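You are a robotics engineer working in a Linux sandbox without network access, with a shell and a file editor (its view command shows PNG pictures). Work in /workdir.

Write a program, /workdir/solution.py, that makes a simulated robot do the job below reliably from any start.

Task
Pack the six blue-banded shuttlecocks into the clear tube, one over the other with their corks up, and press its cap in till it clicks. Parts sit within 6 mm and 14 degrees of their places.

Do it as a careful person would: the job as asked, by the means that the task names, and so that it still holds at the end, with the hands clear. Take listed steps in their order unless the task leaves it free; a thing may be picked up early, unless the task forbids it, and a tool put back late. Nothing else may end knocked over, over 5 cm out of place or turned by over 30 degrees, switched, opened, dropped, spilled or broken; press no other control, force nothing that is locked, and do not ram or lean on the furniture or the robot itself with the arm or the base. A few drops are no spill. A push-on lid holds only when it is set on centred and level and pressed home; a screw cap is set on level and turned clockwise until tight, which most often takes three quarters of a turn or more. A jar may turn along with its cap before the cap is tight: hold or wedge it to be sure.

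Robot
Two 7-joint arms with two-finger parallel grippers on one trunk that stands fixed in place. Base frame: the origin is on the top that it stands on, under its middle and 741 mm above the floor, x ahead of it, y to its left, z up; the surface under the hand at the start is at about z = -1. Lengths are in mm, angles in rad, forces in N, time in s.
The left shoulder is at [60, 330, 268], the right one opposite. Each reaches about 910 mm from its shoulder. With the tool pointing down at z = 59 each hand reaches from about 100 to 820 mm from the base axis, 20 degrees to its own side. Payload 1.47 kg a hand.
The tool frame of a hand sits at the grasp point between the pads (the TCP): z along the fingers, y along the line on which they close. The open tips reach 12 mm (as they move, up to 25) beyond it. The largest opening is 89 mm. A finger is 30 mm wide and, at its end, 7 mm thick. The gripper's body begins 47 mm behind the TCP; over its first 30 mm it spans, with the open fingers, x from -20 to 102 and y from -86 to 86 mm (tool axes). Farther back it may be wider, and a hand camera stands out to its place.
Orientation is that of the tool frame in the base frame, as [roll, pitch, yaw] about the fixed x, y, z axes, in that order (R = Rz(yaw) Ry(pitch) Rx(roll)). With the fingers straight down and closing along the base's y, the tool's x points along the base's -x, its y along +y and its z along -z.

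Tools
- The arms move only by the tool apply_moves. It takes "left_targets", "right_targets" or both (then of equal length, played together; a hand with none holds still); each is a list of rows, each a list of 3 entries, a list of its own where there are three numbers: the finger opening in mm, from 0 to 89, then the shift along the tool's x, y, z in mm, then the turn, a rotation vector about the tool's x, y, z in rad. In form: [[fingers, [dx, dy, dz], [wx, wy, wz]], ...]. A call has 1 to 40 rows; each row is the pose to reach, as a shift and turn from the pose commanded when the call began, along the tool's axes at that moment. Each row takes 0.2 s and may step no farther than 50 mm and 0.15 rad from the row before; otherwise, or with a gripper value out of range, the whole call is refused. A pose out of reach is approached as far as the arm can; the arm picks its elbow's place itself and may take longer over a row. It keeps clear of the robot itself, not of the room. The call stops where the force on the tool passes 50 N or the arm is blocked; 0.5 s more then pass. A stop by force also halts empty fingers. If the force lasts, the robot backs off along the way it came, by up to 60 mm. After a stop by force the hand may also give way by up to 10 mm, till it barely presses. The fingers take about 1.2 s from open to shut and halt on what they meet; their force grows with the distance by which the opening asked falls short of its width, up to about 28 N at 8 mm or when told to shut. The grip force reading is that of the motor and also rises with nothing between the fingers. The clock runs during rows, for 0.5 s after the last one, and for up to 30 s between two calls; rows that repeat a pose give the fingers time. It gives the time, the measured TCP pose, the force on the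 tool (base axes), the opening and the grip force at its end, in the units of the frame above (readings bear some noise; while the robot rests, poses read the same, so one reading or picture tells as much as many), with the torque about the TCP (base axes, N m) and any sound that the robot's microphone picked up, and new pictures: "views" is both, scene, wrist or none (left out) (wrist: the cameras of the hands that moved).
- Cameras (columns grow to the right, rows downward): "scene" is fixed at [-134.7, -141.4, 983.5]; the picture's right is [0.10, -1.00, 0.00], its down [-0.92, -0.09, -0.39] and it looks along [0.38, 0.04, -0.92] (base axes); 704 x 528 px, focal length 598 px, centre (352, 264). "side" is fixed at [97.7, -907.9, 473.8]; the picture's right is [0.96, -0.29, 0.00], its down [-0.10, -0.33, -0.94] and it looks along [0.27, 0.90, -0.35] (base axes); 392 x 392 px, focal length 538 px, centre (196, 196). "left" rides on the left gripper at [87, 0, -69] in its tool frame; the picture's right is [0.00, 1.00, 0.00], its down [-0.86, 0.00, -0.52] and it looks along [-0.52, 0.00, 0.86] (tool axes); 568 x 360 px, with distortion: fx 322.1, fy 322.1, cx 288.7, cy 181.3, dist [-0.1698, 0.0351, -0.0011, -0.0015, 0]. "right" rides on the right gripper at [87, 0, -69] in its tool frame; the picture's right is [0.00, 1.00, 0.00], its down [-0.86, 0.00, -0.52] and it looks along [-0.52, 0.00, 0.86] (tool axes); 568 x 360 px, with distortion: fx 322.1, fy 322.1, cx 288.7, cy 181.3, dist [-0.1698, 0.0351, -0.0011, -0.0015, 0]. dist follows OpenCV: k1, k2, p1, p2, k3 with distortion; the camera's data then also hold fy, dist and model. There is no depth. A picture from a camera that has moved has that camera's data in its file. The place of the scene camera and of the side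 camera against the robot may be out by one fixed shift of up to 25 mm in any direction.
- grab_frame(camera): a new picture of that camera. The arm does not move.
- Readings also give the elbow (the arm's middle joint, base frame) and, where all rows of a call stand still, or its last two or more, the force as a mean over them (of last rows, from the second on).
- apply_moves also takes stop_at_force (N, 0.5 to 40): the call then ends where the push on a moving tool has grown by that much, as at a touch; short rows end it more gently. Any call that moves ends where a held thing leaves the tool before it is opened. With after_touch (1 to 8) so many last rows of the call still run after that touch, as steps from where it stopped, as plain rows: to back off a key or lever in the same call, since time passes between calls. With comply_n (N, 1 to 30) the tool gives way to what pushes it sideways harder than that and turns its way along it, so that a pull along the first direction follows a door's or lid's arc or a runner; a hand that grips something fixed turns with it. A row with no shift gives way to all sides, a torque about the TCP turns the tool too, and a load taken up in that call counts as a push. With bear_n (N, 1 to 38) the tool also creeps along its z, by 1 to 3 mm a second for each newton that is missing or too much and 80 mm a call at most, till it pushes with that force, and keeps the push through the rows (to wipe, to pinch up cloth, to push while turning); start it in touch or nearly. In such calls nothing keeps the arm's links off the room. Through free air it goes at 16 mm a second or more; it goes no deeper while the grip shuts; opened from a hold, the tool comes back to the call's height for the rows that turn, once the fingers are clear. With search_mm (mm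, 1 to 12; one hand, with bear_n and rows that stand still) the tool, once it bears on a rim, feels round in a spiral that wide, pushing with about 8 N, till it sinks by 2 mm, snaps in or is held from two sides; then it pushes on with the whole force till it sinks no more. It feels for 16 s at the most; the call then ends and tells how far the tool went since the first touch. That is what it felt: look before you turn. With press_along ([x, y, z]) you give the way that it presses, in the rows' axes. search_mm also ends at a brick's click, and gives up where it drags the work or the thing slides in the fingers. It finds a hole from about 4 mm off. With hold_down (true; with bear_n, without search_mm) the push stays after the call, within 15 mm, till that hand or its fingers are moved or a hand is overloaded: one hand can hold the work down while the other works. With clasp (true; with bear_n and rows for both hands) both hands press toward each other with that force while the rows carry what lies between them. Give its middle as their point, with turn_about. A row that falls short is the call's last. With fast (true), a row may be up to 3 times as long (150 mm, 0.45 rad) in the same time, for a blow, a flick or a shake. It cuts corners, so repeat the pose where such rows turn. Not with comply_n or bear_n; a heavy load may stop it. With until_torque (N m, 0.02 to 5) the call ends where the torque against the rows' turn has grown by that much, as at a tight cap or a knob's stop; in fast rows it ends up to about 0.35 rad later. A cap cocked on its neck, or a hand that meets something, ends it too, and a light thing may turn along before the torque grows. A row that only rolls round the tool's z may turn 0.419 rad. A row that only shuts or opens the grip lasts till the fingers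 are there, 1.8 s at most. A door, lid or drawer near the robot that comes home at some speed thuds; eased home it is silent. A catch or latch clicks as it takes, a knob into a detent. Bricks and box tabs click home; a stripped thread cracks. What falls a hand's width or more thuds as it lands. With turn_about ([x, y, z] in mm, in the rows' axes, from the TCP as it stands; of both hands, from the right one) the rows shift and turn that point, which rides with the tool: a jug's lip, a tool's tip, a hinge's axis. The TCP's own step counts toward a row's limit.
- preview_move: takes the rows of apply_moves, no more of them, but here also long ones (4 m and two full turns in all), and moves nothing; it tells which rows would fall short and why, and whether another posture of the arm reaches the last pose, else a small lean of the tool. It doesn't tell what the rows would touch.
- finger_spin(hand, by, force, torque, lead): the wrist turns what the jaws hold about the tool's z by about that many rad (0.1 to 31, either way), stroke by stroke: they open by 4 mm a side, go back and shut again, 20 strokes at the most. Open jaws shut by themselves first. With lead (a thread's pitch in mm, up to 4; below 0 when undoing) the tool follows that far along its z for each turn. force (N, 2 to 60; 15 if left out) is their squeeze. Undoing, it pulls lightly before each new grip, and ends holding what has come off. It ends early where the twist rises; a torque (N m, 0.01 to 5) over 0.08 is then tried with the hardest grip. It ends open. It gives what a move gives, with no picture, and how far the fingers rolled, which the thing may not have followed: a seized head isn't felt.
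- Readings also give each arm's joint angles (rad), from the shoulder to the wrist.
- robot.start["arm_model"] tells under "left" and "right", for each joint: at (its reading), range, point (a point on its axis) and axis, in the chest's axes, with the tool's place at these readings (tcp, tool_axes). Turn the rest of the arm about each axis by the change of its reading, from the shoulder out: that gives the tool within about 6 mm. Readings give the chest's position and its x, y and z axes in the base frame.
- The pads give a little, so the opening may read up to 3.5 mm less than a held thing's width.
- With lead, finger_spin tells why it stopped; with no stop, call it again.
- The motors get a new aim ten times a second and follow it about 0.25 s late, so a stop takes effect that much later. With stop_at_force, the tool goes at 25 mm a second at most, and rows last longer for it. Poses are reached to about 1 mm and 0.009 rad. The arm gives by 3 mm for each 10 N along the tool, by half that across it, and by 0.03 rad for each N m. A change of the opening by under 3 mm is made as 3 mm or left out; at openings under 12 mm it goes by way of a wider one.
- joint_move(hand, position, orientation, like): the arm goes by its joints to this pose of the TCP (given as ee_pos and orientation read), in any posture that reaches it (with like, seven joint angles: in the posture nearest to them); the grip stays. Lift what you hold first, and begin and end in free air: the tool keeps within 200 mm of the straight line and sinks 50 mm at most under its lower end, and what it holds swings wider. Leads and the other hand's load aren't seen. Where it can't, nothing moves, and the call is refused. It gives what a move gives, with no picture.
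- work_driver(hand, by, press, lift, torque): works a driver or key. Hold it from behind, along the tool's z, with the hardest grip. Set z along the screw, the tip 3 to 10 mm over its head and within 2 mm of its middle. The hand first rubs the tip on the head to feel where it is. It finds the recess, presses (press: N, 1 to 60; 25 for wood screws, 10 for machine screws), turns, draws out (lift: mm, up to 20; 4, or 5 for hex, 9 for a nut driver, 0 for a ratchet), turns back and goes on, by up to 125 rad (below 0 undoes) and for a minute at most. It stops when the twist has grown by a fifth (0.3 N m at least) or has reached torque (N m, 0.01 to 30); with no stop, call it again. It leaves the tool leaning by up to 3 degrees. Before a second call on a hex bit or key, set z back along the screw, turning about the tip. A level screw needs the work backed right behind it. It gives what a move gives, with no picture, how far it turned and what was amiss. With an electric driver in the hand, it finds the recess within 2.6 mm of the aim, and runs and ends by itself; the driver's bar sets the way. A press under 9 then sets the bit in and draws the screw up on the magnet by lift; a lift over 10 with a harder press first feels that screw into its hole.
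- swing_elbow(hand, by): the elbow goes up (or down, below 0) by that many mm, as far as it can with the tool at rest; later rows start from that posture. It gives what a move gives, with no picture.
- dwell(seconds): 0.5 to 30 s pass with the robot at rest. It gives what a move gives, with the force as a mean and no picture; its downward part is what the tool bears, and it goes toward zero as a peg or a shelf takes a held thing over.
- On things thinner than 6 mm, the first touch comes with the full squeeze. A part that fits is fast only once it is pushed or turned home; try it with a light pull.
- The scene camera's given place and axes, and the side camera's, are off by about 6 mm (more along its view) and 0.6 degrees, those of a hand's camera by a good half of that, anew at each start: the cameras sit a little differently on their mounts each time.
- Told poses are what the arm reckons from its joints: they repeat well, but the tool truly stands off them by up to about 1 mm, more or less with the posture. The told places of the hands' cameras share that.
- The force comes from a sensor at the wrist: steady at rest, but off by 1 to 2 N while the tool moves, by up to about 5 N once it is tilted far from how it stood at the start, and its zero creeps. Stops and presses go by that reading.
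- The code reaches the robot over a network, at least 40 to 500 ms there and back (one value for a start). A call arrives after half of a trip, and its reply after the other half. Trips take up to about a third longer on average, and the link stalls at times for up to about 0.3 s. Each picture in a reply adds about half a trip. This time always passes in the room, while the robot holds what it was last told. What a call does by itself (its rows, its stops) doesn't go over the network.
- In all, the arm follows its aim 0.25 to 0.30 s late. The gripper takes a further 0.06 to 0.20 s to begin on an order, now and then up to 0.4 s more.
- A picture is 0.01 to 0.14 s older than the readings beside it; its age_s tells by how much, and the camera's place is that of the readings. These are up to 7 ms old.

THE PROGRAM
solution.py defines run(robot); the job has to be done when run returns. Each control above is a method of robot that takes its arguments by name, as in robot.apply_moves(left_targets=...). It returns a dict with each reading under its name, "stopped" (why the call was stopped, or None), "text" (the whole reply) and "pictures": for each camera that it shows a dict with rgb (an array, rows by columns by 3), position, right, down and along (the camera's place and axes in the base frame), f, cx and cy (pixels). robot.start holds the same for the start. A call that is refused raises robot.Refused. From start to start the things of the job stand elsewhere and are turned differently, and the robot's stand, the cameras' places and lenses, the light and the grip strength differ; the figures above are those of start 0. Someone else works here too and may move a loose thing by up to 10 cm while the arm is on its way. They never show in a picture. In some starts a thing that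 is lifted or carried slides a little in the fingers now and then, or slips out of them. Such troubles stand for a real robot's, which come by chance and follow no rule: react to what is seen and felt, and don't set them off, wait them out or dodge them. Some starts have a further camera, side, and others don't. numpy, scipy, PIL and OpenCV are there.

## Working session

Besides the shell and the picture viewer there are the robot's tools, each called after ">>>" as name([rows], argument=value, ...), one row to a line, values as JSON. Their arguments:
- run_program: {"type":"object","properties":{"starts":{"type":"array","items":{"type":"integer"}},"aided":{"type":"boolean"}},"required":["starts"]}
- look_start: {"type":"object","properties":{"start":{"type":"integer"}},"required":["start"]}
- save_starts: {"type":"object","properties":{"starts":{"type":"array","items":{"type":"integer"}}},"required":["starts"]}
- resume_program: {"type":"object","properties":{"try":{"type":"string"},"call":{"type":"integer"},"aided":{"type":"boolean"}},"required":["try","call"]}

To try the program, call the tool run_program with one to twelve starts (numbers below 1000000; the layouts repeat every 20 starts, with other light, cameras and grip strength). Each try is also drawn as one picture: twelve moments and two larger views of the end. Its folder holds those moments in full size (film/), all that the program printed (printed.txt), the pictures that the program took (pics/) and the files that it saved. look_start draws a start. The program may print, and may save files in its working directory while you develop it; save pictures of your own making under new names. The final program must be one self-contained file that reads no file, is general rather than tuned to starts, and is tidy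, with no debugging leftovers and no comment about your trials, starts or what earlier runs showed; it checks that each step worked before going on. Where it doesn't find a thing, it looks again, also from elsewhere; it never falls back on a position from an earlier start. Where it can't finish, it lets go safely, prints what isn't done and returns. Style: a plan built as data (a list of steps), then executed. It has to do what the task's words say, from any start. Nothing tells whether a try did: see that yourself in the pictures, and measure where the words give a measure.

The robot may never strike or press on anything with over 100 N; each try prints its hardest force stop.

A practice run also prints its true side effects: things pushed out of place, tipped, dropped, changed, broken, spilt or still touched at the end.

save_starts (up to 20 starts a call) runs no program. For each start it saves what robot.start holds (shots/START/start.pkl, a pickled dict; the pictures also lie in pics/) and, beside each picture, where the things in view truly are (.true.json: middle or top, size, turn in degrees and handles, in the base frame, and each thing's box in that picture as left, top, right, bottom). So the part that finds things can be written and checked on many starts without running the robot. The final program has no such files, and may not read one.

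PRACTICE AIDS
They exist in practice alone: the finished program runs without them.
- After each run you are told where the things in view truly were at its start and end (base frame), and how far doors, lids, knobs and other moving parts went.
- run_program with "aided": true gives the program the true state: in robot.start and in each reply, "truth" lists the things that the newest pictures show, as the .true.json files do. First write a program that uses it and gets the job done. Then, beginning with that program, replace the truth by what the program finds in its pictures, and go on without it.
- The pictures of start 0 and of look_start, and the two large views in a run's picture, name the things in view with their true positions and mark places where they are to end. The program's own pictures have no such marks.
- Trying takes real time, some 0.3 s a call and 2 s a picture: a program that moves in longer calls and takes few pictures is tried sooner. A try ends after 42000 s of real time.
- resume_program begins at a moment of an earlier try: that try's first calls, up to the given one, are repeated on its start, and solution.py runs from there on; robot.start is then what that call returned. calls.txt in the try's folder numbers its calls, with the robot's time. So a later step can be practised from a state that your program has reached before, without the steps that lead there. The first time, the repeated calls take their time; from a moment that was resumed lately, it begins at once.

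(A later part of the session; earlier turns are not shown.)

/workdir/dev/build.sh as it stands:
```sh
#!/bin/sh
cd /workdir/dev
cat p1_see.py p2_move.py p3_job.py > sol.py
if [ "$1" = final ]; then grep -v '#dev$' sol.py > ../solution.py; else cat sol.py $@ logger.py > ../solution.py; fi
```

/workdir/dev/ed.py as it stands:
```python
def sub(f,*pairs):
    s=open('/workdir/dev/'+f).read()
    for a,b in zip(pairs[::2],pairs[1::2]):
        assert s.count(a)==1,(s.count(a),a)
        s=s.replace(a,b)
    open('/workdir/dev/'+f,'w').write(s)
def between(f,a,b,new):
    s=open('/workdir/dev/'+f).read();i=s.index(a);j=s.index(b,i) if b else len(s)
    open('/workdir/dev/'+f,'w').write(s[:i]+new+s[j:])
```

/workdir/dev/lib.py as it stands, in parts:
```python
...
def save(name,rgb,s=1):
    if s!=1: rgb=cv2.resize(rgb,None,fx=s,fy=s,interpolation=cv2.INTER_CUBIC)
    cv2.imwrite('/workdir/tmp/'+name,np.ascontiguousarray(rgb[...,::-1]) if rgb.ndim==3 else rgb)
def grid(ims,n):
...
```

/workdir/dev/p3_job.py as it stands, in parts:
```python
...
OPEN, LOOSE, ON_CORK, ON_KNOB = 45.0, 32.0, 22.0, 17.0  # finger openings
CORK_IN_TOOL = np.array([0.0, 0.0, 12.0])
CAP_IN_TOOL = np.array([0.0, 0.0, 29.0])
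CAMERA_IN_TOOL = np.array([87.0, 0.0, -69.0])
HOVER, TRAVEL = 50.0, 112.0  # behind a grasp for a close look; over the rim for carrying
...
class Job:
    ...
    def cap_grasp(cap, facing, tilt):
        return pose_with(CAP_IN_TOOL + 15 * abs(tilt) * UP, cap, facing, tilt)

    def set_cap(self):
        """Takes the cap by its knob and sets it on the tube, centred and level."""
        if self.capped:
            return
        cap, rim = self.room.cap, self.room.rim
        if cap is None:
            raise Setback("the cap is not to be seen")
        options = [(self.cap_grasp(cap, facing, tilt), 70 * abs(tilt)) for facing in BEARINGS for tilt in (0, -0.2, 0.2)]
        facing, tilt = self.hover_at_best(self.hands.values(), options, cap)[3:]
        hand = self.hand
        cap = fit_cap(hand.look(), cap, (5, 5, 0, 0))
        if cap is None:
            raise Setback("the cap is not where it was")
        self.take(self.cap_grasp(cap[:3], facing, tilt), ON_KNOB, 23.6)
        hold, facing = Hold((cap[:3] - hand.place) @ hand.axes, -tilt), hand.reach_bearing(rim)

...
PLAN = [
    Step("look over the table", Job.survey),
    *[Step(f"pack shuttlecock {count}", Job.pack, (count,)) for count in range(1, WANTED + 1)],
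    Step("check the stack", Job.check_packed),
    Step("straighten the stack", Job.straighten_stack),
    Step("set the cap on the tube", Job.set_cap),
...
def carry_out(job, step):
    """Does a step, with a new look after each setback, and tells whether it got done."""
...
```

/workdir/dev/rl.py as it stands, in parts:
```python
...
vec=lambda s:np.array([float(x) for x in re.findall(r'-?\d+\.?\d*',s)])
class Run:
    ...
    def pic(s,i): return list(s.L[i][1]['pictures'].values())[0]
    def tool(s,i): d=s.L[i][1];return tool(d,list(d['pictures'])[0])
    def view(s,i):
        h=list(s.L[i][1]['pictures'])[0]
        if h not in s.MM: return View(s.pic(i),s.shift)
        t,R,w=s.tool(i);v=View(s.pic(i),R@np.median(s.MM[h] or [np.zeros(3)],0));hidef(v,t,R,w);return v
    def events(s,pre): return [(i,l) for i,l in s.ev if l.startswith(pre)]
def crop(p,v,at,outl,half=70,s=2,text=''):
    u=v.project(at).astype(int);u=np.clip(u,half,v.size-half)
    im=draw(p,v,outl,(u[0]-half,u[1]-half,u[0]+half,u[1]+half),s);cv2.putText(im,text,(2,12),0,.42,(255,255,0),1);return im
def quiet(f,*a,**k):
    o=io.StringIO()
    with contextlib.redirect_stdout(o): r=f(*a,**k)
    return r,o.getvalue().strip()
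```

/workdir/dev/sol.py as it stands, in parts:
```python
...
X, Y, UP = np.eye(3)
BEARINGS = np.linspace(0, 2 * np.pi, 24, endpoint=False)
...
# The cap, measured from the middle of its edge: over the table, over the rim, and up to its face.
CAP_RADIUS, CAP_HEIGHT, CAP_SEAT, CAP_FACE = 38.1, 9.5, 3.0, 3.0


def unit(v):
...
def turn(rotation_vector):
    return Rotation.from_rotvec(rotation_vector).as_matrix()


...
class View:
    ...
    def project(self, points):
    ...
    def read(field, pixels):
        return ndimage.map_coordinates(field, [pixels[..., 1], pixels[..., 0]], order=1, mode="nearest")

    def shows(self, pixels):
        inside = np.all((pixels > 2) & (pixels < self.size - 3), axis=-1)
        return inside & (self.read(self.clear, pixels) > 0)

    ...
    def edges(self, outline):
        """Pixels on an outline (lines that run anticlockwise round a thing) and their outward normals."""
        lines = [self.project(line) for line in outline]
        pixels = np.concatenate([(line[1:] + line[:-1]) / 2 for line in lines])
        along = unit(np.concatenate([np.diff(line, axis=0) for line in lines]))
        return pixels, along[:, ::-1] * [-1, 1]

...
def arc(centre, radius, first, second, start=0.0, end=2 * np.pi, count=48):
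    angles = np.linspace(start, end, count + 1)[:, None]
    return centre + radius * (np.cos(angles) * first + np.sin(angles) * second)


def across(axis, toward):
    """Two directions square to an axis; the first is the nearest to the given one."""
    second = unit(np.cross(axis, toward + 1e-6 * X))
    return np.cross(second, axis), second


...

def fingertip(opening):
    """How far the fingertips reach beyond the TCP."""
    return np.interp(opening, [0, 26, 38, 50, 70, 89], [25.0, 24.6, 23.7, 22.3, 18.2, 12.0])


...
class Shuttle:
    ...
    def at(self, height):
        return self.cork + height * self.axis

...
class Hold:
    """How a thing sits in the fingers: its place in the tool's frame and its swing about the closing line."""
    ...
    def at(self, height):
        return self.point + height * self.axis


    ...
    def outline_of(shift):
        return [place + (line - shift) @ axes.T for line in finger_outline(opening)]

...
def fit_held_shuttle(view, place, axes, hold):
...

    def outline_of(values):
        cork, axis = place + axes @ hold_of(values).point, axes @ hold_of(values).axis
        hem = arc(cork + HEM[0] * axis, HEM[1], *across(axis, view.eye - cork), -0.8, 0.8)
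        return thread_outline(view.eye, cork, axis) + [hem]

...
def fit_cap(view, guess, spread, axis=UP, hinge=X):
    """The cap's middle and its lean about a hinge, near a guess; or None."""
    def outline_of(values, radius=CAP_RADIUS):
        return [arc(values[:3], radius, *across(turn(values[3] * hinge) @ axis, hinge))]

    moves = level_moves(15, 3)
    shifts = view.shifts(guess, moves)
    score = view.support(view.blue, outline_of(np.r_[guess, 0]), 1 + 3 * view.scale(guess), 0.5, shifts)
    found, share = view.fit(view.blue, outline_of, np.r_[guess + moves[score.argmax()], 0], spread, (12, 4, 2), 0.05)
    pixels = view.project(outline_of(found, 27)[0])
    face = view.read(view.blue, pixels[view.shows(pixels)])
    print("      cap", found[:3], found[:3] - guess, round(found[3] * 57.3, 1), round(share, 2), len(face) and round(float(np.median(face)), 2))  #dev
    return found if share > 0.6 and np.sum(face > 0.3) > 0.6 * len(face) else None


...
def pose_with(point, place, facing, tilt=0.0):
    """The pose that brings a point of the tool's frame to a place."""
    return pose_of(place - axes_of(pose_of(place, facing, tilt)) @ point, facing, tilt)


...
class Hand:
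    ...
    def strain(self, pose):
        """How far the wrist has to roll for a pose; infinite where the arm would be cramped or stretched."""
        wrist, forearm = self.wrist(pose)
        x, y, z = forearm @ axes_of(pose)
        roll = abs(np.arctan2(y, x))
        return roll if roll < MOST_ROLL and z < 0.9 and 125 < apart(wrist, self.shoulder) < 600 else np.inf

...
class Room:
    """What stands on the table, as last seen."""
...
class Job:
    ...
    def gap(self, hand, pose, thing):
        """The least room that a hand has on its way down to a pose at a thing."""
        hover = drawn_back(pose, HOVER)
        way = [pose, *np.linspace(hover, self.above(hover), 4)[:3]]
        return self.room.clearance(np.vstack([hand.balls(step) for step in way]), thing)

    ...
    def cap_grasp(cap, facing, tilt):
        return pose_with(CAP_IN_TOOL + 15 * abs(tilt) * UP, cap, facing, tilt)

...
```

```bash
cd /workdir/dev; cat > t20.py <<'P'
from rl import *
import sol as S
class Rb: pass
r=Run(sys.argv[1]);rb=Rb();rb.start=r.L[0][1];job=S.Job(rb)
job.room=S.Room(r.rim,[r.view(i) for i in(1,2,3)],[h.shoulder for h in job.hands.values()])
cap=np.r_[float(sys.argv[2]),float(sys.argv[3]),job.room.table+9.5]
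print('          ',' '.join('%4.1f'%f for f in BEARINGS))
for side,h in job.hands.items():
  for t in (-.75,-.6,-.45,-.3,-.2,0,.2,.3,.45,.6):
    o=[]
    for f in BEARINGS:
        p=job.cap_grasp(cap,f,t)
        o.append('%4.0f'%job.gap(h,p,None) if np.isfinite(h.strain(p)) else '   .')
    print(side[0],'%5.2f   '%t,' '.join(o))
P
python t20.py 017_start8 51 -180; python t20.py 017_start13 134 -244; cat lib.py | head -40
```

```text
            0.0  0.3  0.5  0.8  1.0  1.3  1.6  1.8  2.1  2.4  2.6  2.9  3.1  3.4  3.7  3.9  4.2  4.5  4.7  5.0  5.2  5.5  5.8  6.0
l -0.75     -40   -2   45   23  -11    .    .    .  -65  -75  -69  -60  -26   17    5    .    .    .    .    .    .    .   -4  -30
l -0.60       4   26   40   15  -22    .    .    .  -63  -75  -75  -60  -46   -9    5  -16  -26    .    .    .  -40  -23   -4   10
l -0.45      26   37   20    3  -23    .    .    .  -60  -75  -75  -60  -60  -43  -17   -8  -24  -55  -55  -55  -39  -11   -2   13
l -0.30      22   15    5   -4  -17    .    .    .  -55  -63  -61  -60  -60  -57  -40  -23  -19  -40  -52  -47  -29   -6    5   13
l -0.20      10    4   -3   -9  -17    .    .    .  -45  -48  -46  -53  -54  -50  -42  -31  -21  -21  -24  -24   -9    4   13   15
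l  0.00     -22  -22  -22  -22    .    .    .    .    .  -22  -22  -22  -22  -22  -22  -22  -22  -22  -22  -22  -22  -22  -22  -22
l  0.20     -54  -50  -42    .    .    .    .    .    .    .   13   15   10    4   -3   -9  -17  -26  -34  -40  -45  -48  -46  -53
l  0.30     -60  -57  -40    .    .    .    .    .    .    .    5   13   22   15    5   -4  -17  -29  -37  -45  -55  -63  -61  -60
l  0.45     -60  -43    .    .    .    .    .    .    .    .   -2   13   26   37   20    3  -23    .    .    .  -60  -75  -75  -60
l  0.60     -46   -9    .    .    .    .    .    .    .    .    .   10    4   26   40   15  -22    .    .    .  -63  -75  -75  -60
r -0.75     -40   -2   35   23    5   -7  -38  -75  -75  -35   12   26   13  -20  -56    .    .    .    .    .    .    .    .  -36
r -0.60     -32   -4   20   32   23   -4  -24  -55  -55  -30   15    7  -19  -48    .    .    .    .    .    .    .    .    .    .
r -0.45       .  -32  -13    3   15    1  -19  -40  -45  -24   -6  -23  -41    .    .    .    .    .    .    .    .    .    .    .
r -0.30       .    .  -37  -29  -21  -16  -13  -14  -18  -25  -34    .    .    .    .    .    .    .    .    .    .    .    .    .
r -0.20       .    .    .    .    .  -35  -35  -35  -36    .    .    .    .    .    .    .    .    .    .    .    .    .    .    .
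r  0.00       .    .    .    .    .    .    .    .    .    .    .    .    .    .    .    .    .    .    .    .    .    .    .    .
r  0.20       .    .    .    .    .    .    .    .    .    .    .    .    .    .    .    .    .    .    .    .    .    .    .    .
r  0.30       .    .    .    .    .    .    .    .    .    .    .    .    .    .    .    .    .    .    .    .    .    .    .    .
r  0.45       .    .    .    .    .    .    .    .    .    .    .    .    .    .    .    .    .    .    .    .    .    .    .    .
r  0.60       .    .    .    .    .    .    .    .    .    .    .    .    .    .    .    .    .    .    .    .    .    .    .    .
            0.0  0.3  0.5  0.8  1.0  1.3  1.6  1.8  2.1  2.4  2.6  2.9  3.1  3.4  3.7  3.9  4.2  4.5  4.7  5.0  5.2  5.5  5.8  6.0
l -0.75     -41  -55  -37   10   50    .    .    .    .  -50  -72  -60  -51  -45    .    .    .    .    .    .    .    .    .    .
l -0.60      -3  -23  -14   19   49    .    .    .    .  -17  -38  -48  -38  -46  -58    .    .    .    .    .    .    .    .    8
l -0.45      20    5   18   40   44    .    .    .    .    3  -14  -26  -26  -46  -58  -72    .    .    .    .    .    .   10   19
l -0.30      23   19   30   43   40   33    .    .    9   -6  -18  -26  -26  -43  -55  -55  -55  -55  -36  -26  -23  -13   -0   15
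l -0.20      20   27   31   33   32    .    .    .    .  -11  -18  -24  -22  -36  -50  -55  -55  -45  -30  -24  -22  -16   -6    7
l  0.00       3    4    4    4    4    .    .    .    .  -16  -15   -8    3  -12  -24  -24  -24  -24   -2   -2  -11  -16  -15   -8
l  0.20     -22  -36  -50  -55    .    .    .    .    .    .   -6    7   11   -6  -20  -24  -24  -14    1   15    1  -11  -18  -24
l  0.30     -26  -43  -55  -55    .    .    .    .    .    .   -0   15   13   -0  -10  -15  -14   -6    5   18    9   -6  -18  -26
l  0.45     -26  -46  -58    .    .    .    .    .    .    .    .   19   19   12    7    5    6    .    .    .    .    3  -14  -26
l  0.60     -38  -46  -58    .    .    .    .    .    .    .    .    8   -3  -23  -14   19   26    .    .    .    .  -17  -38  -48
r -0.75     -19  -55  -37   10   49   47   38    4  -36  -50  -33    .    .    .    .    .    .    .    .    .  -50  -21    4   25
r -0.60      -2  -23  -14   19   30   24   14   -0  -18  -39    .    .    .    .    .    .    .    .    .    .    .  -49  -30  -10
r -0.45     -27  -17  -11   -8   -9  -13  -21  -31    .    .    .    .    .    .    .    .    .    .    .    .    .    .    .  -36
r -0.30       .    .    .    .    .    .    .    .    .    .    .    .    .    .    .    .    .    .    .    .    .    .    .    .
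r -0.20       .    .    .    .    .    .    .    .    .    .    .    .    .    .    .    .    .    .    .    .    .    .    .    .
r  0.00       .    .    .    .    .    .    .    .    .    .    .    .    .    .    .    .    .    .    .    .    .    .    .    .
r  0.20       .    .    .    .    .    .    .    .    .    .    .    .    .    .    .    .    .    .    .    .    .    .    .    .
r  0.30       .    .    .    .    .    .    .    .    .    .    .    .    .    .    .    .    .    .    .    .    .    .    .    .
r  0.45       .    .    .    .    .    .    .    .    .    .    .    .    .    .    .    .    .    .    .    .    .    .    .    .
r  0.60       .    .    .    .    .    .    .    .    .    .    .    .    .    .    .    .    .    .    .    .    .    .    .    .
import pickle,numpy as np,cv2,json,glob,os
def load(i): return pickle.load(open(f'/workdir/shots/{i}/start.pkl','rb'))
def loadpic(path):
    p=json.load(open(path.replace('.png','.json')))
    for k in ('position','right','down','along','dist'):
        if k in p: p[k]=np.array(p[k],float)
    p['rgb']=cv2.imread(path)[...,::-1].copy()
    return p
def axes(p): return np.array([p['right'],p['down'],p['along']],float)
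def Kd(p):
    return np.array([[p['f'],0,p['cx']],[0,p.get('fy',p['f']),p['cy']],[0,0,1.]]),np.array(p.get('dist',np.zeros(5)),float)
def proj(p,X):
    X=np.asarray(X,float); c=(X-p['position'])@axes(p).T
    x=c[...,0]/c[...,2];y=c[...,1]/c[...,2]
    K,d=Kd(p);r2=x*x+y*y
    s=1+d[0]*r2+d[1]*r2*r2+d[4]*r2**3
    xd=x*s+2*d[2]*x*y+d[3]*(r2+2*x*x);yd=y*s+d[2]*(r2+2*y*y)+2*d[3]*x*y
    return np.stack([K[0,0]*xd+K[0,2],K[1,1]*yd+K[1,2]],-1)
def ray(p,uv):
    K,d=Kd(p);uv=np.asarray(uv,float)
    n=cv2.undistortPointsIter(uv.reshape(-1,1,2),K,d,None,None,(3,50,1e-9)).reshape(-1,2)
    v=np.c_[n,np.ones(len(n))]@axes(p)
    v/=np.linalg.norm(v,axis=1,keepdims=True)
    return v.reshape(uv.shape[:-1]+(3,))
def onz(p,uv,z):
    v=ray(p,uv);return p['position']+v*((z-p['position'][2])/v[...,2:3])
def tri(obs):
    A=np.zeros((3,3));b=np.zeros(3)
    for p,uv in obs:
        v=ray(p,uv);M=np.eye(3)-np.outer(v,v);A+=M;b+=M@p['position']
    X=np.linalg.solve(A,b)
    return X,[np.round(proj(p,X)-uv,1) for p,uv in obs]
def save(name,rgb,s=1):
    if s!=1: rgb=cv2.resize(rgb,None,fx=s,fy=s,interpolation=cv2.INTER_CUBIC)
    cv2.imwrite('/workdir/tmp/'+name,np.ascontiguousarray(rgb[...,::-1]) if rgb.ndim==3 else rgb)
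def grid(ims,n):
    h=max(a.shape[0] for a in ims);w=max(a.shape[1] for a in ims)
    rows=(len(ims)+n-1)//n
    m=np.zeros((rows*h,n*w,3),np.uint8)
    for i,a in enumerate(ims):
```

```bash
cd /workdir/dev; python - <<'P'
from rl import *
r=Run('013_start3')
for t in r.L[0][1]['truth']:
    if 'cap' in str(t).lower()[:60] or 'tube' in str(t).lower()[:60]: print(t)
P
python - <<'P'
from ed import *
sub('p3_job.py','''        return pose_with(CAP_IN_TOOL + 15 * abs(tilt) * UP, cap, facing, tilt)
''','''        """The fingers on the knob, their lower corners just clear of the cap's face."""
        lean = np.sin(tilt)
        on_tips = Hold(np.array([-15 * lean, 0.0, fingertip(ON_KNOB)]), -tilt)
        return pose_with(on_tips.at(-CAP_FACE - 1.3 - 15 * (abs(lean) - lean ** 2)), cap, facing, tilt)
''','CAP_IN_TOOL = np.array([0.0, 0.0, 29.0])\n','','for tilt in (0, -0.2, 0.2)]','for tilt in (0, -0.2, -0.4, -0.6, -0.75)]')
P
cat > x2.py <<'P'


def run(robot):
    job = Job(robot)
    job.hand = job.hands['right']
    for step in [PLAN[0]] + PLAN[-3:]:
        step.tries = 1
        print('==', step.what)
        if not carry_out(job, step): break
P
./build.sh x2.py
```

```text
(no output)
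```

>>> resume_program(try="017_start8", call=162)

```text
start 8: the program ran to its end; ended at 361 s after 44 calls; force stops 0; side effects: none; picture: runs/019_start8/film.png
truly, at the start (base frame, mm): 
truly, at the end (base frame, mm): blue-banded shuttlecock middle [312.0, -198.0, 74.0], turned -120.0 degrees; blue-banded shuttlecock middle [312.0, -198.0, 124.0], turned -71.0 degrees; blue-banded shuttlecock middle [312.0, -199.0, 149.0], turned 57.0 degrees; blue-banded shuttlecock middle [312.0, -198.0, 99.0], turned 92.0 degrees; blue-banded shuttlecock middle [311.0, -199.0, 49.0], turned -90.0 degrees; blue-banded shuttlecock middle [312.0, -199.0, 174.0], turned -107.0 degrees; blue tube cap middle [311.0, -199.0, 236.0], turned 90.0 degrees; leaflet middle [513.0, -369.0, 128.0], turned -99.0 degrees; bare shuttlecock head middle [372.0, 348.0, 48.0], turned -98.0 degrees; green-banded shuttlecock middle [194.0, -409.0, 38.0], turned 137.0 degrees
```

>>> resume_program(try="017_start13", call=149)

```text
start 13: the program ran to its end; ended at 408 s after 58 calls; force stops 0; side effects: none; picture: runs/020_start13/film.png
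truly, at the start (base frame, mm): 
truly, at the end (base frame, mm): blue-banded shuttlecock middle [349.0, -174.0, 101.0], turned -62.0 degrees; blue-banded shuttlecock middle [353.0, -176.0, 176.0], turned -92.0 degrees; blue-banded shuttlecock middle [352.0, -176.0, 151.0], turned 36.0 degrees; blue-banded shuttlecock middle [349.0, -174.0, 76.0], turned 117.0 degrees; blue-banded shuttlecock middle [350.0, -174.0, 51.0], turned -98.0 degrees; blue-banded shuttlecock middle [351.0, -175.0, 126.0], turned -62.0 degrees; blue tube cap middle [350.0, -174.0, 238.0], turned 69.0 degrees; bare shuttlecock head middle [352.0, 376.0, 50.0], turned -92.0 degrees; green-banded shuttlecock middle [255.0, -395.0, 39.0], turned 143.0 degrees; leaflet middle [591.0, 367.0, 130.0], turned -92.0 degrees
```

```bash
cd /workdir/dev; for r in 019_start8 020_start13; do sed -n '/== set the cap/,$p' ../runs/$r/full.txt | cut -c1-190 | head -48; done
```

```text
== set the cap on the tube
      chose right [  57.5 -178.    38.2] [1.05, -0.6] 82 of 28 gap 38 roll 0.2
   # 17 317.1 set_cap/hover_at_best r [71.0, -153.1, 80.1] f1.05 t-0.60 F [-0.1, 0.3, 0.9] w 44.4 q [ 0.3 -0.4  1.1  2.7  0.5  1.3 -0.2] 
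   # 18 pic 8 carry_out/set_cap ['right']
      cap [  51.8 -180.2    5.1] [-2.2  3.8  0. ] 0.0 0.71 0.6
   # 19 318.8 set_cap/take r [59.0, -168.6, 48.2] f1.05 t-0.60 F [0.0, 0.3, 0.5] w 44.4 q [ 0.3 -0.4  1.2  2.8  0.5  1.2 -0.1] 
   # 20 321.0 set_cap/take r [55.5, -174.1, 38.5] f1.05 t-0.60 F [-0.1, 0.2, 0.8] w 44.4 q [ 0.3 -0.3  1.2  2.8  0.5  1.1 -0.1] 
   # 21 323.1 take/grip r [55.6, -174.1, 38.4] f1.05 t-0.60 F [-0.2, 0.2, 0.7] w 23.1 q [ 0.3 -0.3  1.2  2.8  0.5  1.1 -0.1] 
      expect [12.9 -0.  31.6]
   # 22 330.3 carry_out/set_cap r [315.9, -195.4, 357.1] f0.48 t-0.60 F [-0.6, 0.0, 0.0] w 23.1 q [ 0.1 -0.1  0.4  1.8  0.   2.1 -0. ] 
   # 23 pic 9 carry_out/set_cap ['right']
      cap [ 304.7 -201.   321.2] [-4.9 -2.1 -2.5] -10.4 0.68 0.66
      held cap Hold(point=array([ 9.9, -0.5, 36.7]), pitch=np.float64(0.41768238915426853))
      rim off [-1.3 -0.4  0. ]
   # 24 331.6 carry_out/set_cap r [315.1, -197.3, 294.2] f0.48 t-0.42 F [-0.4, 0.3, 0.4] w 23.1 q [ 0.1 -0.3  0.4  2.1  0.1  1.7 -0.1] 
   # 25 332.6 carry_out/set_cap r [315.1, -197.3, 286.7] f0.47 t-0.42 F [-0.3, 0.4, 0.2] w 23.1 q [ 0.1 -0.3  0.4  2.1  0.1  1.7 -0.1] 
   # 26 337.0 carry_out/set_cap r [315.2, -197.5, 269.8] f0.47 t-0.42 F [-0.6, 0.6, 0.7] w 23.1 q [ 0.1 -0.3  0.4  2.2  0.1  1.7 -0.1] ['TOUCH']
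      cap seat -0.2798852415530746
   # 27 338.2 set_cap/grip r [315.1, -197.5, 269.7] f0.47 t-0.42 F [-0.7, 0.4, 0.2] w 32.5 q [ 0.1 -0.3  0.4  2.2  0.1  1.7 -0.1] 
   # 28 339.6 carry_out/set_cap r [314.7, -198.4, 299.9] f0.48 t-0.41 F [-0.7, 0.3, 0.4] w 32.5 q [ 0.1 -0.3  0.4  2.1  0.1  1.7 -0.1] 
   # 29 341.6 inspect_tube/look_into_tube r [275.6, -257.7, 304.8] f0.48 t0.35 F [-0.3, 1.1, 0.0] w 32.5 q [ 0.1 -1.3  0.1  2.7  0.2  1.3 -0.3] 
   # 30 pic 10 inspect_tube/look_into_tube ['right']
   # 31 342.8 inspect_tube/look_into_tube r [243.9, -195.3, 304.8] f0.48 t0.35 F [-0.2, 0.5, -0.3] w 32.5 q [ 0.2 -1.3  0.3  2.7  0.3  1.4 -0.2] 
   # 32 pic 11 inspect_tube/look_into_tube ['right']
      cap [ 310.6 -199.7  230.7] [-0.3  0.1 -1.8] 0.0 1.0 0.58
      cap [ 310.6 -199.6  230.6] [-0.4  0.2 -1.9] 0.0 1.0 0.81
== press the cap in
   # 33 344.3 carry_out/press_cap r [311.0, -200.4, 294.3] f0.48 t0.00 F [-0.5, 0.1, 0.2] w 32.5 q [ 0.1 -0.7  0.3  2.4  0.2  1.4 -0.2] 
   # 34 348.8 carry_out/press_cap r [310.8, -199.9, 260.0] f0.48 t0.00 F [-0.3, 0.9, 1.0] w 32.5 q [ 0.1 -0.7  0.3  2.5  0.2  1.3 -0.2] ['TOUCH']
      touch 0.2953595767222623
   # 35 351.0 carry_out/press_cap r [311.6, -199.8, 258.7] f0.48 t0.00 F [-1.3, 0.1, 9.3] w 32.5 q [ 0.1 -0.7  0.3  2.5  0.2  1.3 -0.2] ['heard: snap']
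   # 36 352.0 carry_out/press_cap r [309.9, -200.1, 259.5] f0.48 t0.00 F [-0.4, 0.4, 0.0] w 32.5 q [ 0.1 -0.7  0.3  2.5  0.2  1.3 -0.2] 
   # 37 353.3 carry_out/press_cap r [310.7, -199.4, 259.1] f0.48 t-0.00 F [0.0, 0.3, 0.2] w 32.5 q [ 0.1 -0.7  0.3  2.5  0.2  1.3 -0.2] ['TOUCH']
      touch -0.604640423277715
   # 38 354.7 carry_out/press_cap r [310.8, -200.4, 294.1] f0.48 t0.00 F [-0.2, 0.4, -0.1] w 32.5 q [ 0.1 -0.7  0.3  2.4  0.2  1.4 -0.2] 
   # 39 356.1 inspect_tube/look_into_tube r [274.9, -258.0, 305.0] f0.48 t0.35 F [-0.3, 0.6, -0.1] w 32.5 q [ 0.1 -1.3  0.1  2.7  0.2  1.3 -0.4] 
   # 40 pic 12 inspect_tube/look_into_tube ['right']
   # 41 357.5 inspect_tube/look_into_tube r [243.2, -195.1, 305.5] f0.48 t0.35 F [-0.5, 0.3, -0.6] w 32.5 q [ 0.2 -1.3  0.3  2.7  0.3  1.4 -0.2] 
   # 42 pic 13 inspect_tube/look_into_tube ['right']
      cap [ 311.1 -199.6  229.7] [ 0.1  0.2 -2.9] 0.0 1.0 0.58
      cap [ 311.  -199.3  230.1] [ 0.   0.5 -2.5] 0.0 1.0 0.81
== take the hands away
   # 43 361.4 carry_out/park r [334.2, -515.8, 418.3] f-0.60 t-0.01 F [-0.4, 0.9, -0.1] w 32.5 q [-0.4 -0.4 -0.1  1.9 -0.   1.7  0.1] 
== set the cap on the tube
   # 16 343.9 use/park r [331.4, -516.3, 417.7] f-0.60 t0.00 F [0.2, 0.2, 0.3] w 44.8 q [-0.5 -0.5 -0.1  1.9 -0.   1.7  0. ] 
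   # 17 preview left hand would fall short: row 14, 15, 16, 17, 18 (row 14: the arm would meet the other arm; short by 51.0 mm and 0.0 rad; no clear posture reaches the last pose from here; 
   # 18 preview left hand would fall short: row 14, 15, 16, 17, 18 (row 14: the arm would meet the other arm; short by 58.0 mm and 0.0 rad; no clear posture reaches the last pose from here; 
   # 19 preview left hand would fall short: row 14, 15, 16, 17, 18 (row 14: the arm would meet the other arm; short by 66.0 mm and 0.0 rad; no clear posture reaches the last pose from here; 
   # 20 preview left hand would fall short: row 14, 15, 16, 17, 18 (row 14: the arm would meet the other arm; short by 64.0 mm and 0.0 rad; no clear posture reaches the last pose from here; 
   # 21 preview left hand would fall short: row 14, 15, 16, 17, 18 (row 14: the arm would meet the other arm; short by 55.0 mm and 0.0 rad; no clear posture reaches the last pose from here; 
   # 22 preview left hand would fall short: row 13, 14, 15, 16, 17, 18 (row 13: the arm would meet the other arm; short by 11.0 mm and 0.0 rad; no clear posture reaches the last pose from he
   # 23 preview left hand would fall short: row 13, 14, 15, 16, 17, 18 (row 13: the arm would meet the other arm; short by 11.0 mm and 0.0 rad; no clear posture reaches the last pose from he
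   # 24 preview left hand would fall short: row 13, 14, 15, 16, 17, 18 (row 13: the arm would meet the other arm; short by 51.0 mm and 0.0 rad; no clear posture reaches the last pose from he
   # 25 preview left hand would fall short: row 13, 14, 15, 16, 17, 18 (row 13: the arm would meet the other arm; short by 11.0 mm and 0.0 rad; no clear posture reaches the last pose from he
   # 26 preview left hand would fall short: row 10, 11, 12, 13, 14, 15, 16, 17, 18 (row 10: joint 7 at its end (1 is at the shoulder); short by 15.0 mm and 0.785 rad; no clear posture reache
   # 27 preview left hand would fall short: row 13, 14, 15, 16, 17, 18 (row 13: the arm would meet the other arm; short by 11.0 mm and 0.0 rad; no clear posture reaches the last pose from he
   # 28 preview left hand would fall short: row 14, 15, 16, 17, 18 (row 14: the arm would meet the other arm; short by 92.0 mm and 0.0 rad; no clear posture reaches the last pose from here; 
   # 29 349.3 use/park l [333.0, 515.2, 418.2] f0.60 t0.00 F [0.2, 0.3, -0.3] w 44.8 q [-0.  -0.5 -0.4  1.9 -0.2  1.7  0.2] 
      chose right [ 140.9 -235.1   39.8] [0.79, -0.6] 80 of 36 gap 22 roll 0.0
   # 31 356.4 set_cap/hover_at_best r [159.9, -214.8, 81.5] f0.79 t-0.60 F [0.5, 0.0, 0.5] w 44.8 q [ 0.1 -0.4  0.8  2.8  0.3  1.2 -0.2] 
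   # 32 pic 8 carry_out/set_cap ['right']
      cap [ 132.7 -245.1    6.6] [-3.3 -5.1  0. ] 0.0 0.79 0.72
   # 33 358.7 set_cap/take r [142.6, -235.6, 49.9] f0.79 t-0.60 F [0.6, -0.4, 0.6] w 44.8 q [ 0.1 -0.4  0.8  2.9  0.3  1.1 -0.2] 
   # 34 361.1 set_cap/take r [137.2, -239.3, 39.5] f0.78 t-0.60 F [0.7, -0.2, 0.3] w 44.8 q [ 0.1 -0.3  0.8  2.9  0.3  1.1 -0.2] 
   # 35 363.4 take/grip r [137.4, -239.3, 39.5] f0.78 t-0.60 F [0.7, -0.2, 0.5] w 23.6 q [ 0.1 -0.3  0.8  2.9  0.3  1.1 -0.2] 
      expect [12.4  0.8 31.4]
   # 36 370.0 carry_out/set_cap r [355.1, -170.4, 356.7] f0.50 t-0.60 F [0.5, -0.5, 0.4] w 23.6 q [-0.1  0.   0.6  1.6 -0.   2.1  0. ] 
   # 37 pic 9 carry_out/set_cap ['right']
      cap [ 347.9 -174.2  324.3] [-1.1  0.6  0.6] -0.2 0.68 0.67
      held cap Hold(point=array([11.6, -0.2, 31.3]), pitch=np.float64(0.5962227998480913))
      rim off [-1.4 -0.3  0. ]
   # 38 371.9 carry_out/set_cap r [354.2, -170.6, 291.2] f0.49 t-0.60 F [0.6, -0.3, 0.3] w 23.6 q [-0.1  0.   0.6  1.8 -0.   1.9  0. ] 
   # 39 373.1 carry_out/set_cap r [354.1, -171.3, 283.3] f0.49 t-0.60 F [0.5, 0.0, 0.5] w 23.6 q [-0.1  0.   0.6  1.9 -0.   1.9  0. ] 
   # 40 377.7 carry_out/set_cap r [355.0, -170.9, 267.8] f0.49 t-0.60 F [0.1, -0.4, 1.6] w 23.6 q [-0.1  0.   0.6  1.9 -0.   1.8  0. ] ['TOUCH']
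      cap seat 1.3396619982713673
   # 41 379.3 set_cap/grip r [355.0, -170.9, 267.8] f0.49 t-0.60 F [0.6, -0.2, 0.5] w 32.4 q [-0.1  0.   0.6  1.9 -0.   1.8  0. ] 
   # 42 380.7 carry_out/set_cap r [354.6, -171.0, 296.6] f0.49 t-0.60 F [0.7, 0.0, 0.4] w 32.4 q [-0.1  0.   0.6  1.8 -0.   1.9  0. ] 
   # 43 383.3 inspect_tube/look_into_tube r [314.0, -233.1, 305.4] f0.49 t0.35 F [-0.1, 0.1, 0.5] w 32.4 q [ 0.  -1.1  0.2  2.7  0.3  1.2 -0.4] 
   # 44 pic 10 inspect_tube/look_into_tube ['right']
   # 45 385.1 inspect_tube/look_into_tube r [280.8, -170.9, 307.4] f0.49 t0.35 F [0.2, -0.2, 0.3] w 32.4 q [ 0.1 -1.2  0.4  2.7  0.4  1.3 -0.3] 
   # 46 pic 11 inspect_tube/look_into_tube ['right']
      cap [ 349.4 -174.1  232.9] [ 0.5  0.3 -1.2] 0.0 1.0 0.57
      cap [ 349.3 -173.9  232.8] [ 0.4  0.5 -1.3] 0.0 1.0 0.78
== press the cap in
   # 47 387.2 carry_out/press_cap r [349.5, -174.6, 295.9] f0.50 t-0.00 F [0.1, 0.1, 0.4] w 32.4 q [-0.1 -0.6  0.4  2.3  0.2  1.4 -0.2] 
   # 48 391.9 carry_out/press_cap r [349.0, -174.2, 262.0] f0.50 t-0.00 F [0.0, -0.3, 1.1] w 32.4 q [-0.1 -0.6  0.5  2.4  0.3  1.3 -0.2] ['TOUCH']
      touch 0.7871109801847069
   # 49 394.3 carry_out/press_cap r [349.8, -174.3, 260.7] f0.50 t0.00 F [-2.4, -0.3, 9.6] w 32.8 q [-0.1 -0.6  0.5  2.4  0.3  1.3 -0.2] ['heard: snap']
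   # 50 395.5 carry_out/press_cap r [348.2, -175.1, 261.1] f0.49 t0.00 F [0.3, -0.1, 0.6] w 32.4 q [-0.1 -0.6  0.5  2.4  0.3  1.3 -0.2] 
   # 51 397.8 carry_out/press_cap r [348.4, -174.8, 260.8] f0.49 t-0.00 F [0.2, -0.1, 1.2] w 32.4 q [-0.1 -0.6  0.5  2.4  0.3  1.3 -0.2] ['TOUCH']
      touch -0.4128890198152817
```

```bash
cd /workdir/dev; cat > t21.py <<'P'
from rl import *
ims=[]
for n in ('019_start8','020_start13'):
    r=Run(n)
    for i,l in r.events('cap ['):
        if i in (8,9):
            c=vec(l)[:3];v=r.view(i)
            ims.append(crop(r.pic(i),v,c,[],half=125,s=2,text=n+' %d'%i))
lib.save('a.png',lib.grid(ims,2))
P
python t21.py
```

```text
(no output)
```

View /workdir/tmp/a.png

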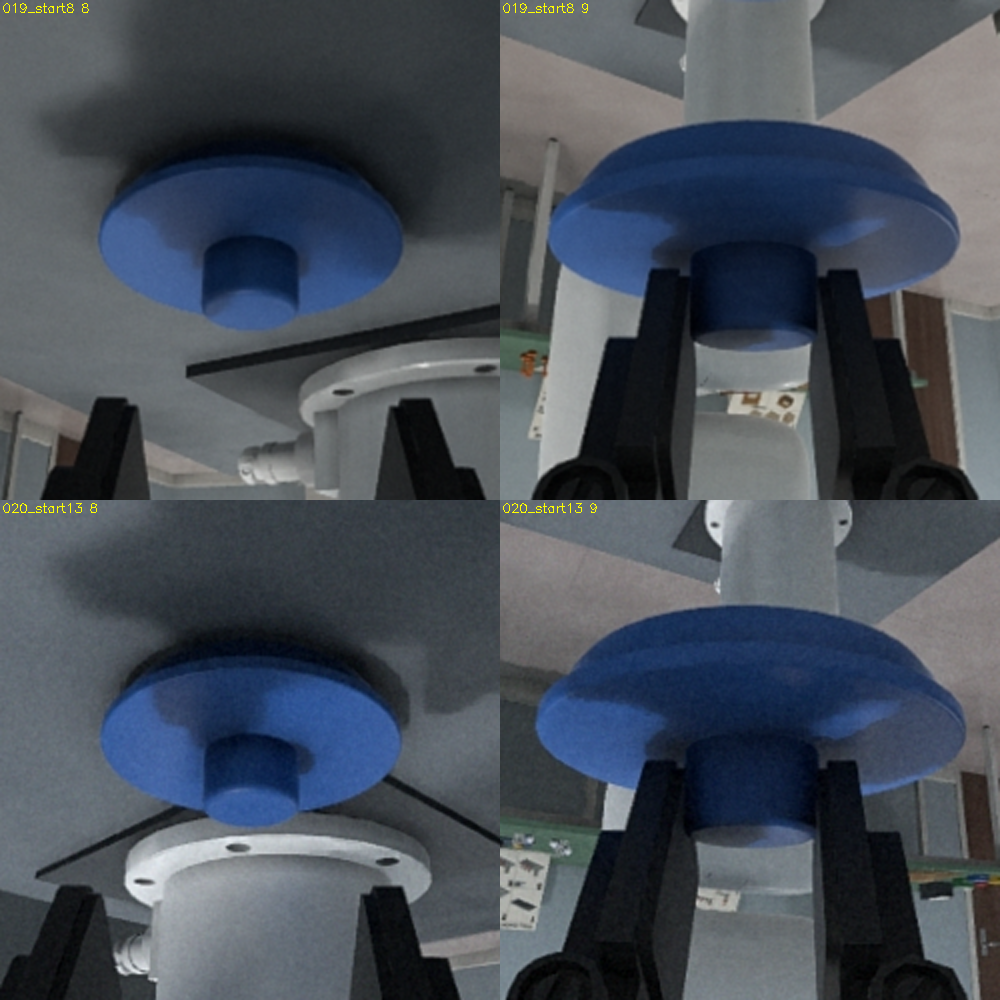

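```bash
cd /workdir/dev; python - <<'P'
from ed import *
sub('p1_see.py','''def fingertip(opening):''','''def cap_outline(eye, middle, axis):
    """All the way round, the corner of the cap's profile that stands out farthest as the eye sees it."""
    outward = arc(0.0, 1.0, *across(axis, X))
    spread = (CAP_PROFILE[:, :1] - outward @ (eye - middle)) / (axis @ (eye - middle) - CAP_PROFILE[:, 1:])
    corners = CAP_PROFILE[spread.argmax(axis=0)]
    return [middle + corners[:, :1] * outward + corners[:, 1:] * axis]


def fingertip(opening):''','''CAP_FACE = 38.1, 9.5, 3.0, 3.0
''','''CAP_FACE = 38.1, 9.5, 3.0, 3.0
CAP_PROFILE = np.array([(33.5, -9.5), (CAP_RADIUS, -1.5), (CAP_RADIUS, 1.5), (12.0, 17.0)])  # radius and height
''','''    def outline_of(values, radius=CAP_RADIUS):
        return [arc(values[:3], radius, *across(turn(values[3] * hinge) @ axis, hinge))]
''','''    def outline_of(values):
        return cap_outline(view.eye, values[:3], turn(values[3] * hinge) @ axis)
''','view.project(outline_of(found, 27)[0])','view.project(arc(found[:3], 27, *across(axis, X)))')
P
./build.sh
cat > t21.py <<'P'
from rl import *
import sol as S
cases=[]
for n in ('019_start8','020_start13','017_start9','017_start10','017_start11','017_start12','017_start6'):
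    r=Run(n);E=r.events('expect')[-1];ex=vec(E[1]);i=E[0]
    c=vec([l for j,l in r.events('cap [') if j==i][0])[:3]
    t,R,w=r.tool(i+1)
    cases.append((n,r,i,r.view(i),c,(5,5,0,0),UP,X))
    cases.append((n,r,i+1,r.view(i+1),t+R@ex,(5,1,5,.1),UP,R[:,1]))
    for k in (4,5): cases.append((n,r,i+k,r.view(i+k),r.rim+3*UP,(5,5,5,0),UP,X))
def fitall(show=False):
    ims=[];tot=[]
    for n,r,i,v,g,sp,ax,hi in cases:
        f,o=quiet(fit_cap,v,g,sp,ax,hi)
        if show: print(n,i,o)
        if f is None: continue
        out=cap_outline(v.eye,f[:3],turn(f[3]*hi)@ax)
        if sp!=(5,5,5,0): ims.append(crop(r.pic(i),v,f[:3],out,half=115,s=2,text=n+' %d'%i))
    lib.save('a.png',lib.grid(ims[:6],3),.9)
if len(sys.argv)>1:
    # joint fit of the profile
    for it in range(3):
        D=[];x0=[]
        for n,r,i,v,g,sp,ax,hi in cases:
            if sp==(5,5,5,0): continue
            f,o=quiet(fit_cap,v,g,sp,ax,hi)
            px,nm=v.edges(cap_outline(v.eye,f[:3],turn(f[3]*hi)@ax));st=np.arange(-10,10.01,.2)
            a=-15*ndimage.gaussian_filter1d(v.read(v.blue,px[:,None]+st[:,None]*nm[:,None]),4,order=1)*(abs(st)<5)
            D.append((v,px+st[a.argmax(1),None]*nm,nm,v.shows(px)&(a.max(1)>.05),g,sp));x0+=list(f[:3])
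        P0=M.CAP_PROFILE.copy()
        def res(x):
            M.CAP_PROFILE[:]=[(x[0],x[1]),(x[2],x[3]),(x[2],x[4]),(12,x[5])]
            o=[]
            for k,(v,aim,nm,u,g,sp) in enumerate(D):
                c=x[6+3*k:9+3*k];o+=[np.sum((v.edges(cap_outline(v.eye,c,UP))[0]-aim)*nm,1)[u],[(c[2]-g[2])*.7]]
            return np.concatenate(o)
        x=least_squares(res,np.r_[P0[0],P0[1],P0[2,1],P0[3,1],x0],loss='soft_l1',f_scale=.5).x
        print(x[:6],np.median(abs(res(x))))
fitall(True)
P
python t21.py fit
```

```text
Traceback (most recent call last):
  File "/workdir/dev/t21.py", line 27, in <module>
    px,nm=v.edges(cap_outline(v.eye,f[:3],turn(f[3]*hi)@ax));st=np.arange(-10,10.01,.2)
                                    ~^^^^
TypeError: 'NoneType' object is not subscriptable
```

View /workdir/tmp/a.png

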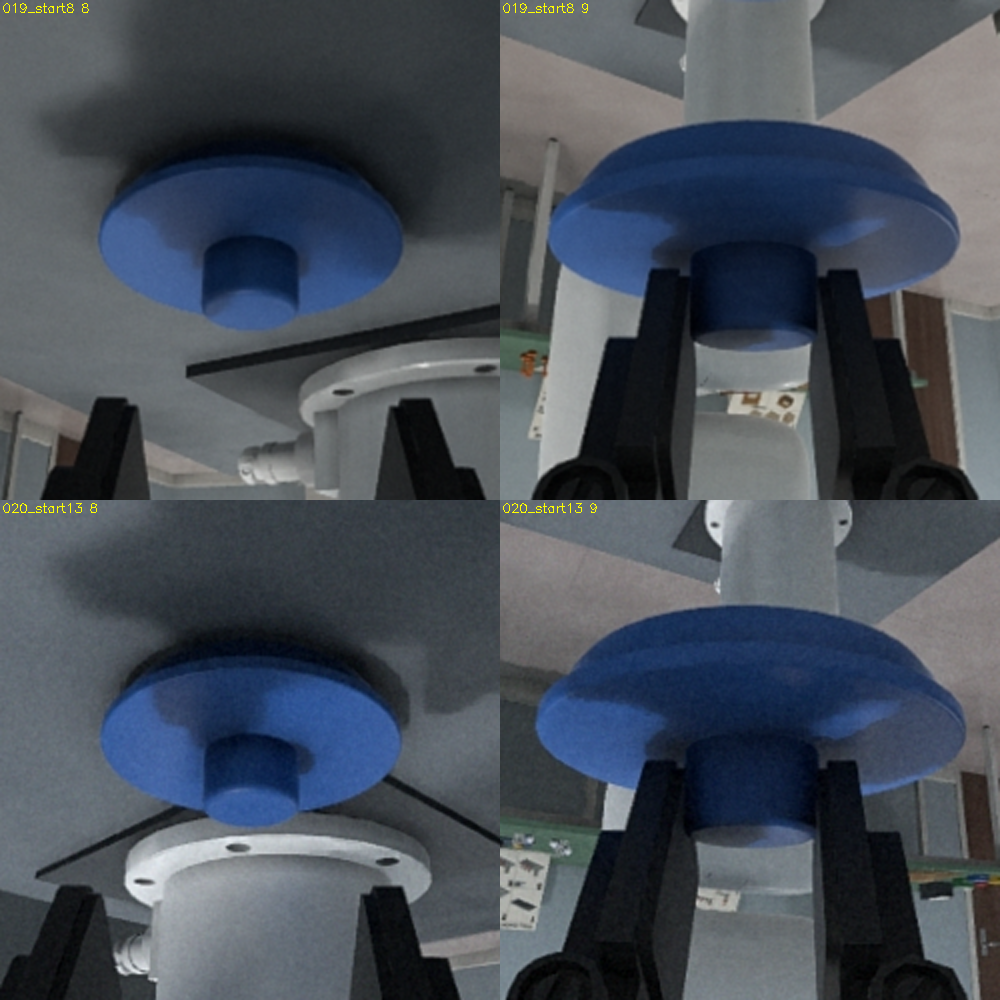

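```bash
cd /workdir/dev; sed -i 's/, (12.0, 17.0)\])/])/' p1_see.py; sed -i 's/,(12,x\[5\])\]/]/; s/P0\[3,1\]/0/' t21.py; python t21.py
```

```text
019_start8 8 cap [  50.53 -182.2     5.1 ] [-1.27 -2.    0.  ] 0.0 0.62 0.61
019_start8 9 cap [ 303.72 -201.4   322.88] [-5.91 -2.52 -0.85] -5.2 0.76 0.63
019_start8 12 cap [ 311.08 -199.58  228.18] [ 0.08  0.22 -4.42] 0.0 1.0 0.58
019_start8 13 cap [ 310.96 -199.27  228.58] [-0.04  0.53 -4.02] 0.0 1.0 0.81
020_start13 8 cap [ 132.04 -245.79    6.6 ] [-0.66 -0.69  0.  ] 0.0 0.92 0.71
020_start13 9 cap [ 345.14 -175.52  323.21] [-3.83 -0.78 -0.56] -4.0 0.7 0.67
020_start13 12 cap [ 348.8  -173.86  230.28] [-0.1   0.54 -3.82] 0.0 1.0 0.57
020_start13 13 cap [ 348.76 -173.96  230.21] [-0.14  0.44 -3.89] 0.0 1.0 0.8
017_start9 38 cap [141.76 -40.33   6.4 ] [ 0.16 -0.03  0.  ] 0.0 1.0 0.7
017_start9 39 cap [325.21 -72.41 322.63] [-1.23 -0.71 -1.67] 1.0 1.0 0.72
017_start9 42 cap [327.15 -69.4  232.13] [-0.15  0.3  -1.77] 0.0 1.0 0.6
017_start9 43 cap [327.44 -69.35 231.14] [ 0.14  0.35 -2.76] 0.0 1.0 0.79
017_start10 38 cap [163.43 -88.59   6.4 ] [0.13 0.11 0.  ] 0.0 1.0 0.66
017_start10 39 cap [367.26 -50.1  322.83] [-1.03 -1.84 -1.72] 0.6 1.0 0.72
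017_start10 42 cap [369.19 -47.63 231.46] [ 0.19  0.07 -2.44] 0.0 1.0 0.55
017_start10 43 cap [368.8  -47.7  231.26] [-0.2  -0.   -2.64] 0.0 1.0 0.79
017_start11 38 cap [157.37  -9.69   5.9 ] [0.17 0.01 0.  ] 0.0 1.0 0.69
017_start11 39 cap [371.86 -23.05 319.47] [-1.24 -0.92 -2.04] 0.4 1.0 0.7
017_start11 42 cap [371.62 -20.59 231.82] [-0.18  0.51 -1.58] 0.0 1.0 0.58
017_start11 43 cap [371.32 -20.74 230.43] [-0.48  0.36 -2.97] 0.0 1.0 0.82
017_start12 38 cap [116.37 -22.17   4.5 ] [0.17 0.03 0.  ] 0.0 1.0 0.72
017_start12 39 cap [294.85 -53.93 320.59] [-1.77 -1.04 -1.44] 1.2 1.0 0.74
017_start12 42 cap [295.14 -51.93 229.79] [-0.26  0.37 -2.21] 0.0 1.0 0.58
017_start12 43 cap [294.78 -52.15 228.78] [-0.62  0.15 -3.22] 0.0 1.0 0.81
017_start6 45 cap [167.59 -36.83  -0.2 ] [-0.01  0.17  0.  ] 0.0 1.0 0.77
017_start6 46 cap [ 287.71 -172.84  309.42] [-0.72 -0.64 -7.28] 0.8 1.0 0.74
017_start6 49 cap [ 289.67 -170.35  225.25] [ 0.07  0.25 -2.05] 0.0 1.0 0.6
017_start6 50 cap [ 289.55 -170.22  224.38] [-0.05  0.38 -2.92] 0.0 1.0 0.81
```

View /workdir/tmp/a.png

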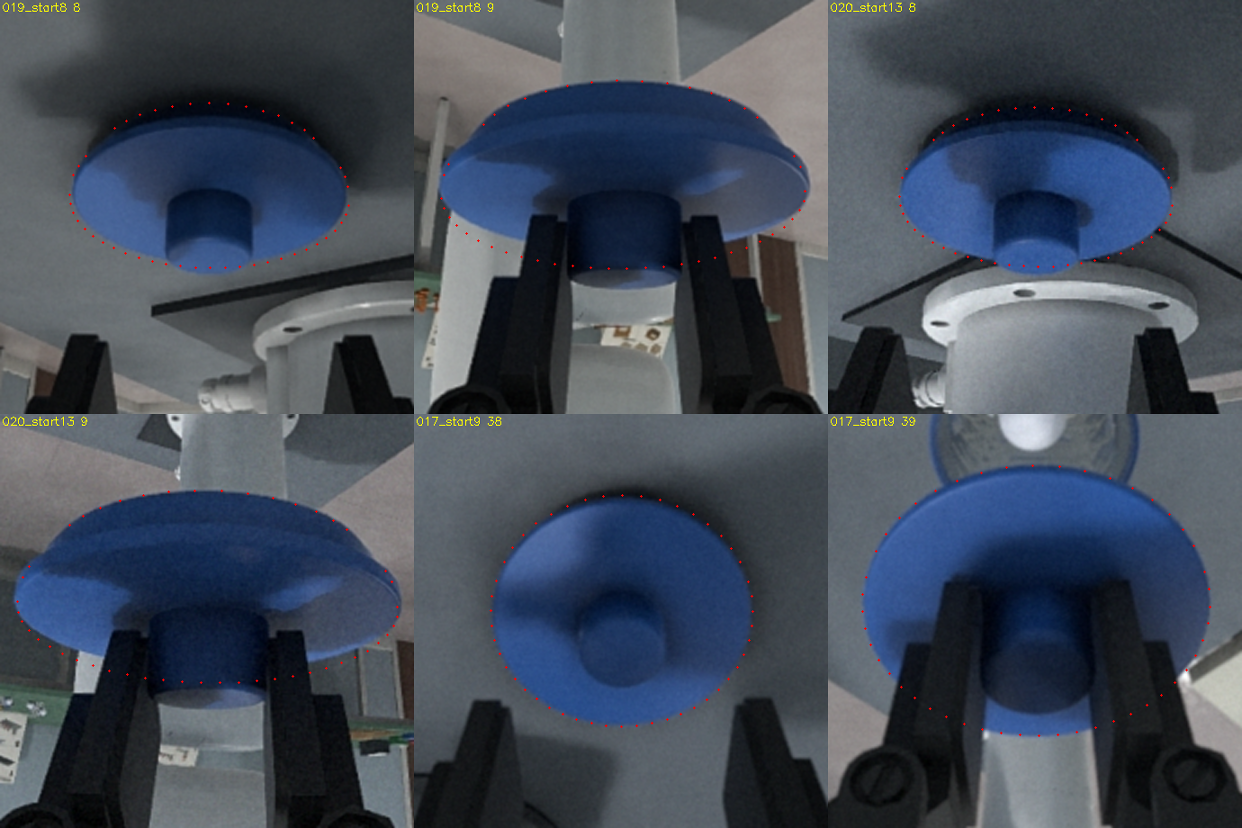

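```bash
cd /workdir/dev; sed -i 's/^CAP_PROFILE = .*/CAP_PROFILE = np.array([(33.5, -10.5), (37.7, -1.8), (37.7, 0.2)])  # radius and height/' p1_see.py; python t21.py fit | head -30
```

```text
[ 31.73 -12.52  38.1   -2.65  -0.18  -2.69] 0.2709243912171808Traceback (most recent call last):
  File "/workdir/dev/t21.py", line 27, in <module>
    px,nm=v.edges(cap_outline(v.eye,f[:3],turn(f[3]*hi)@ax));st=np.arange(-10,10.01,.2)
                                    ~^^^^
TypeError: 'NoneType' object is not subscriptable
```

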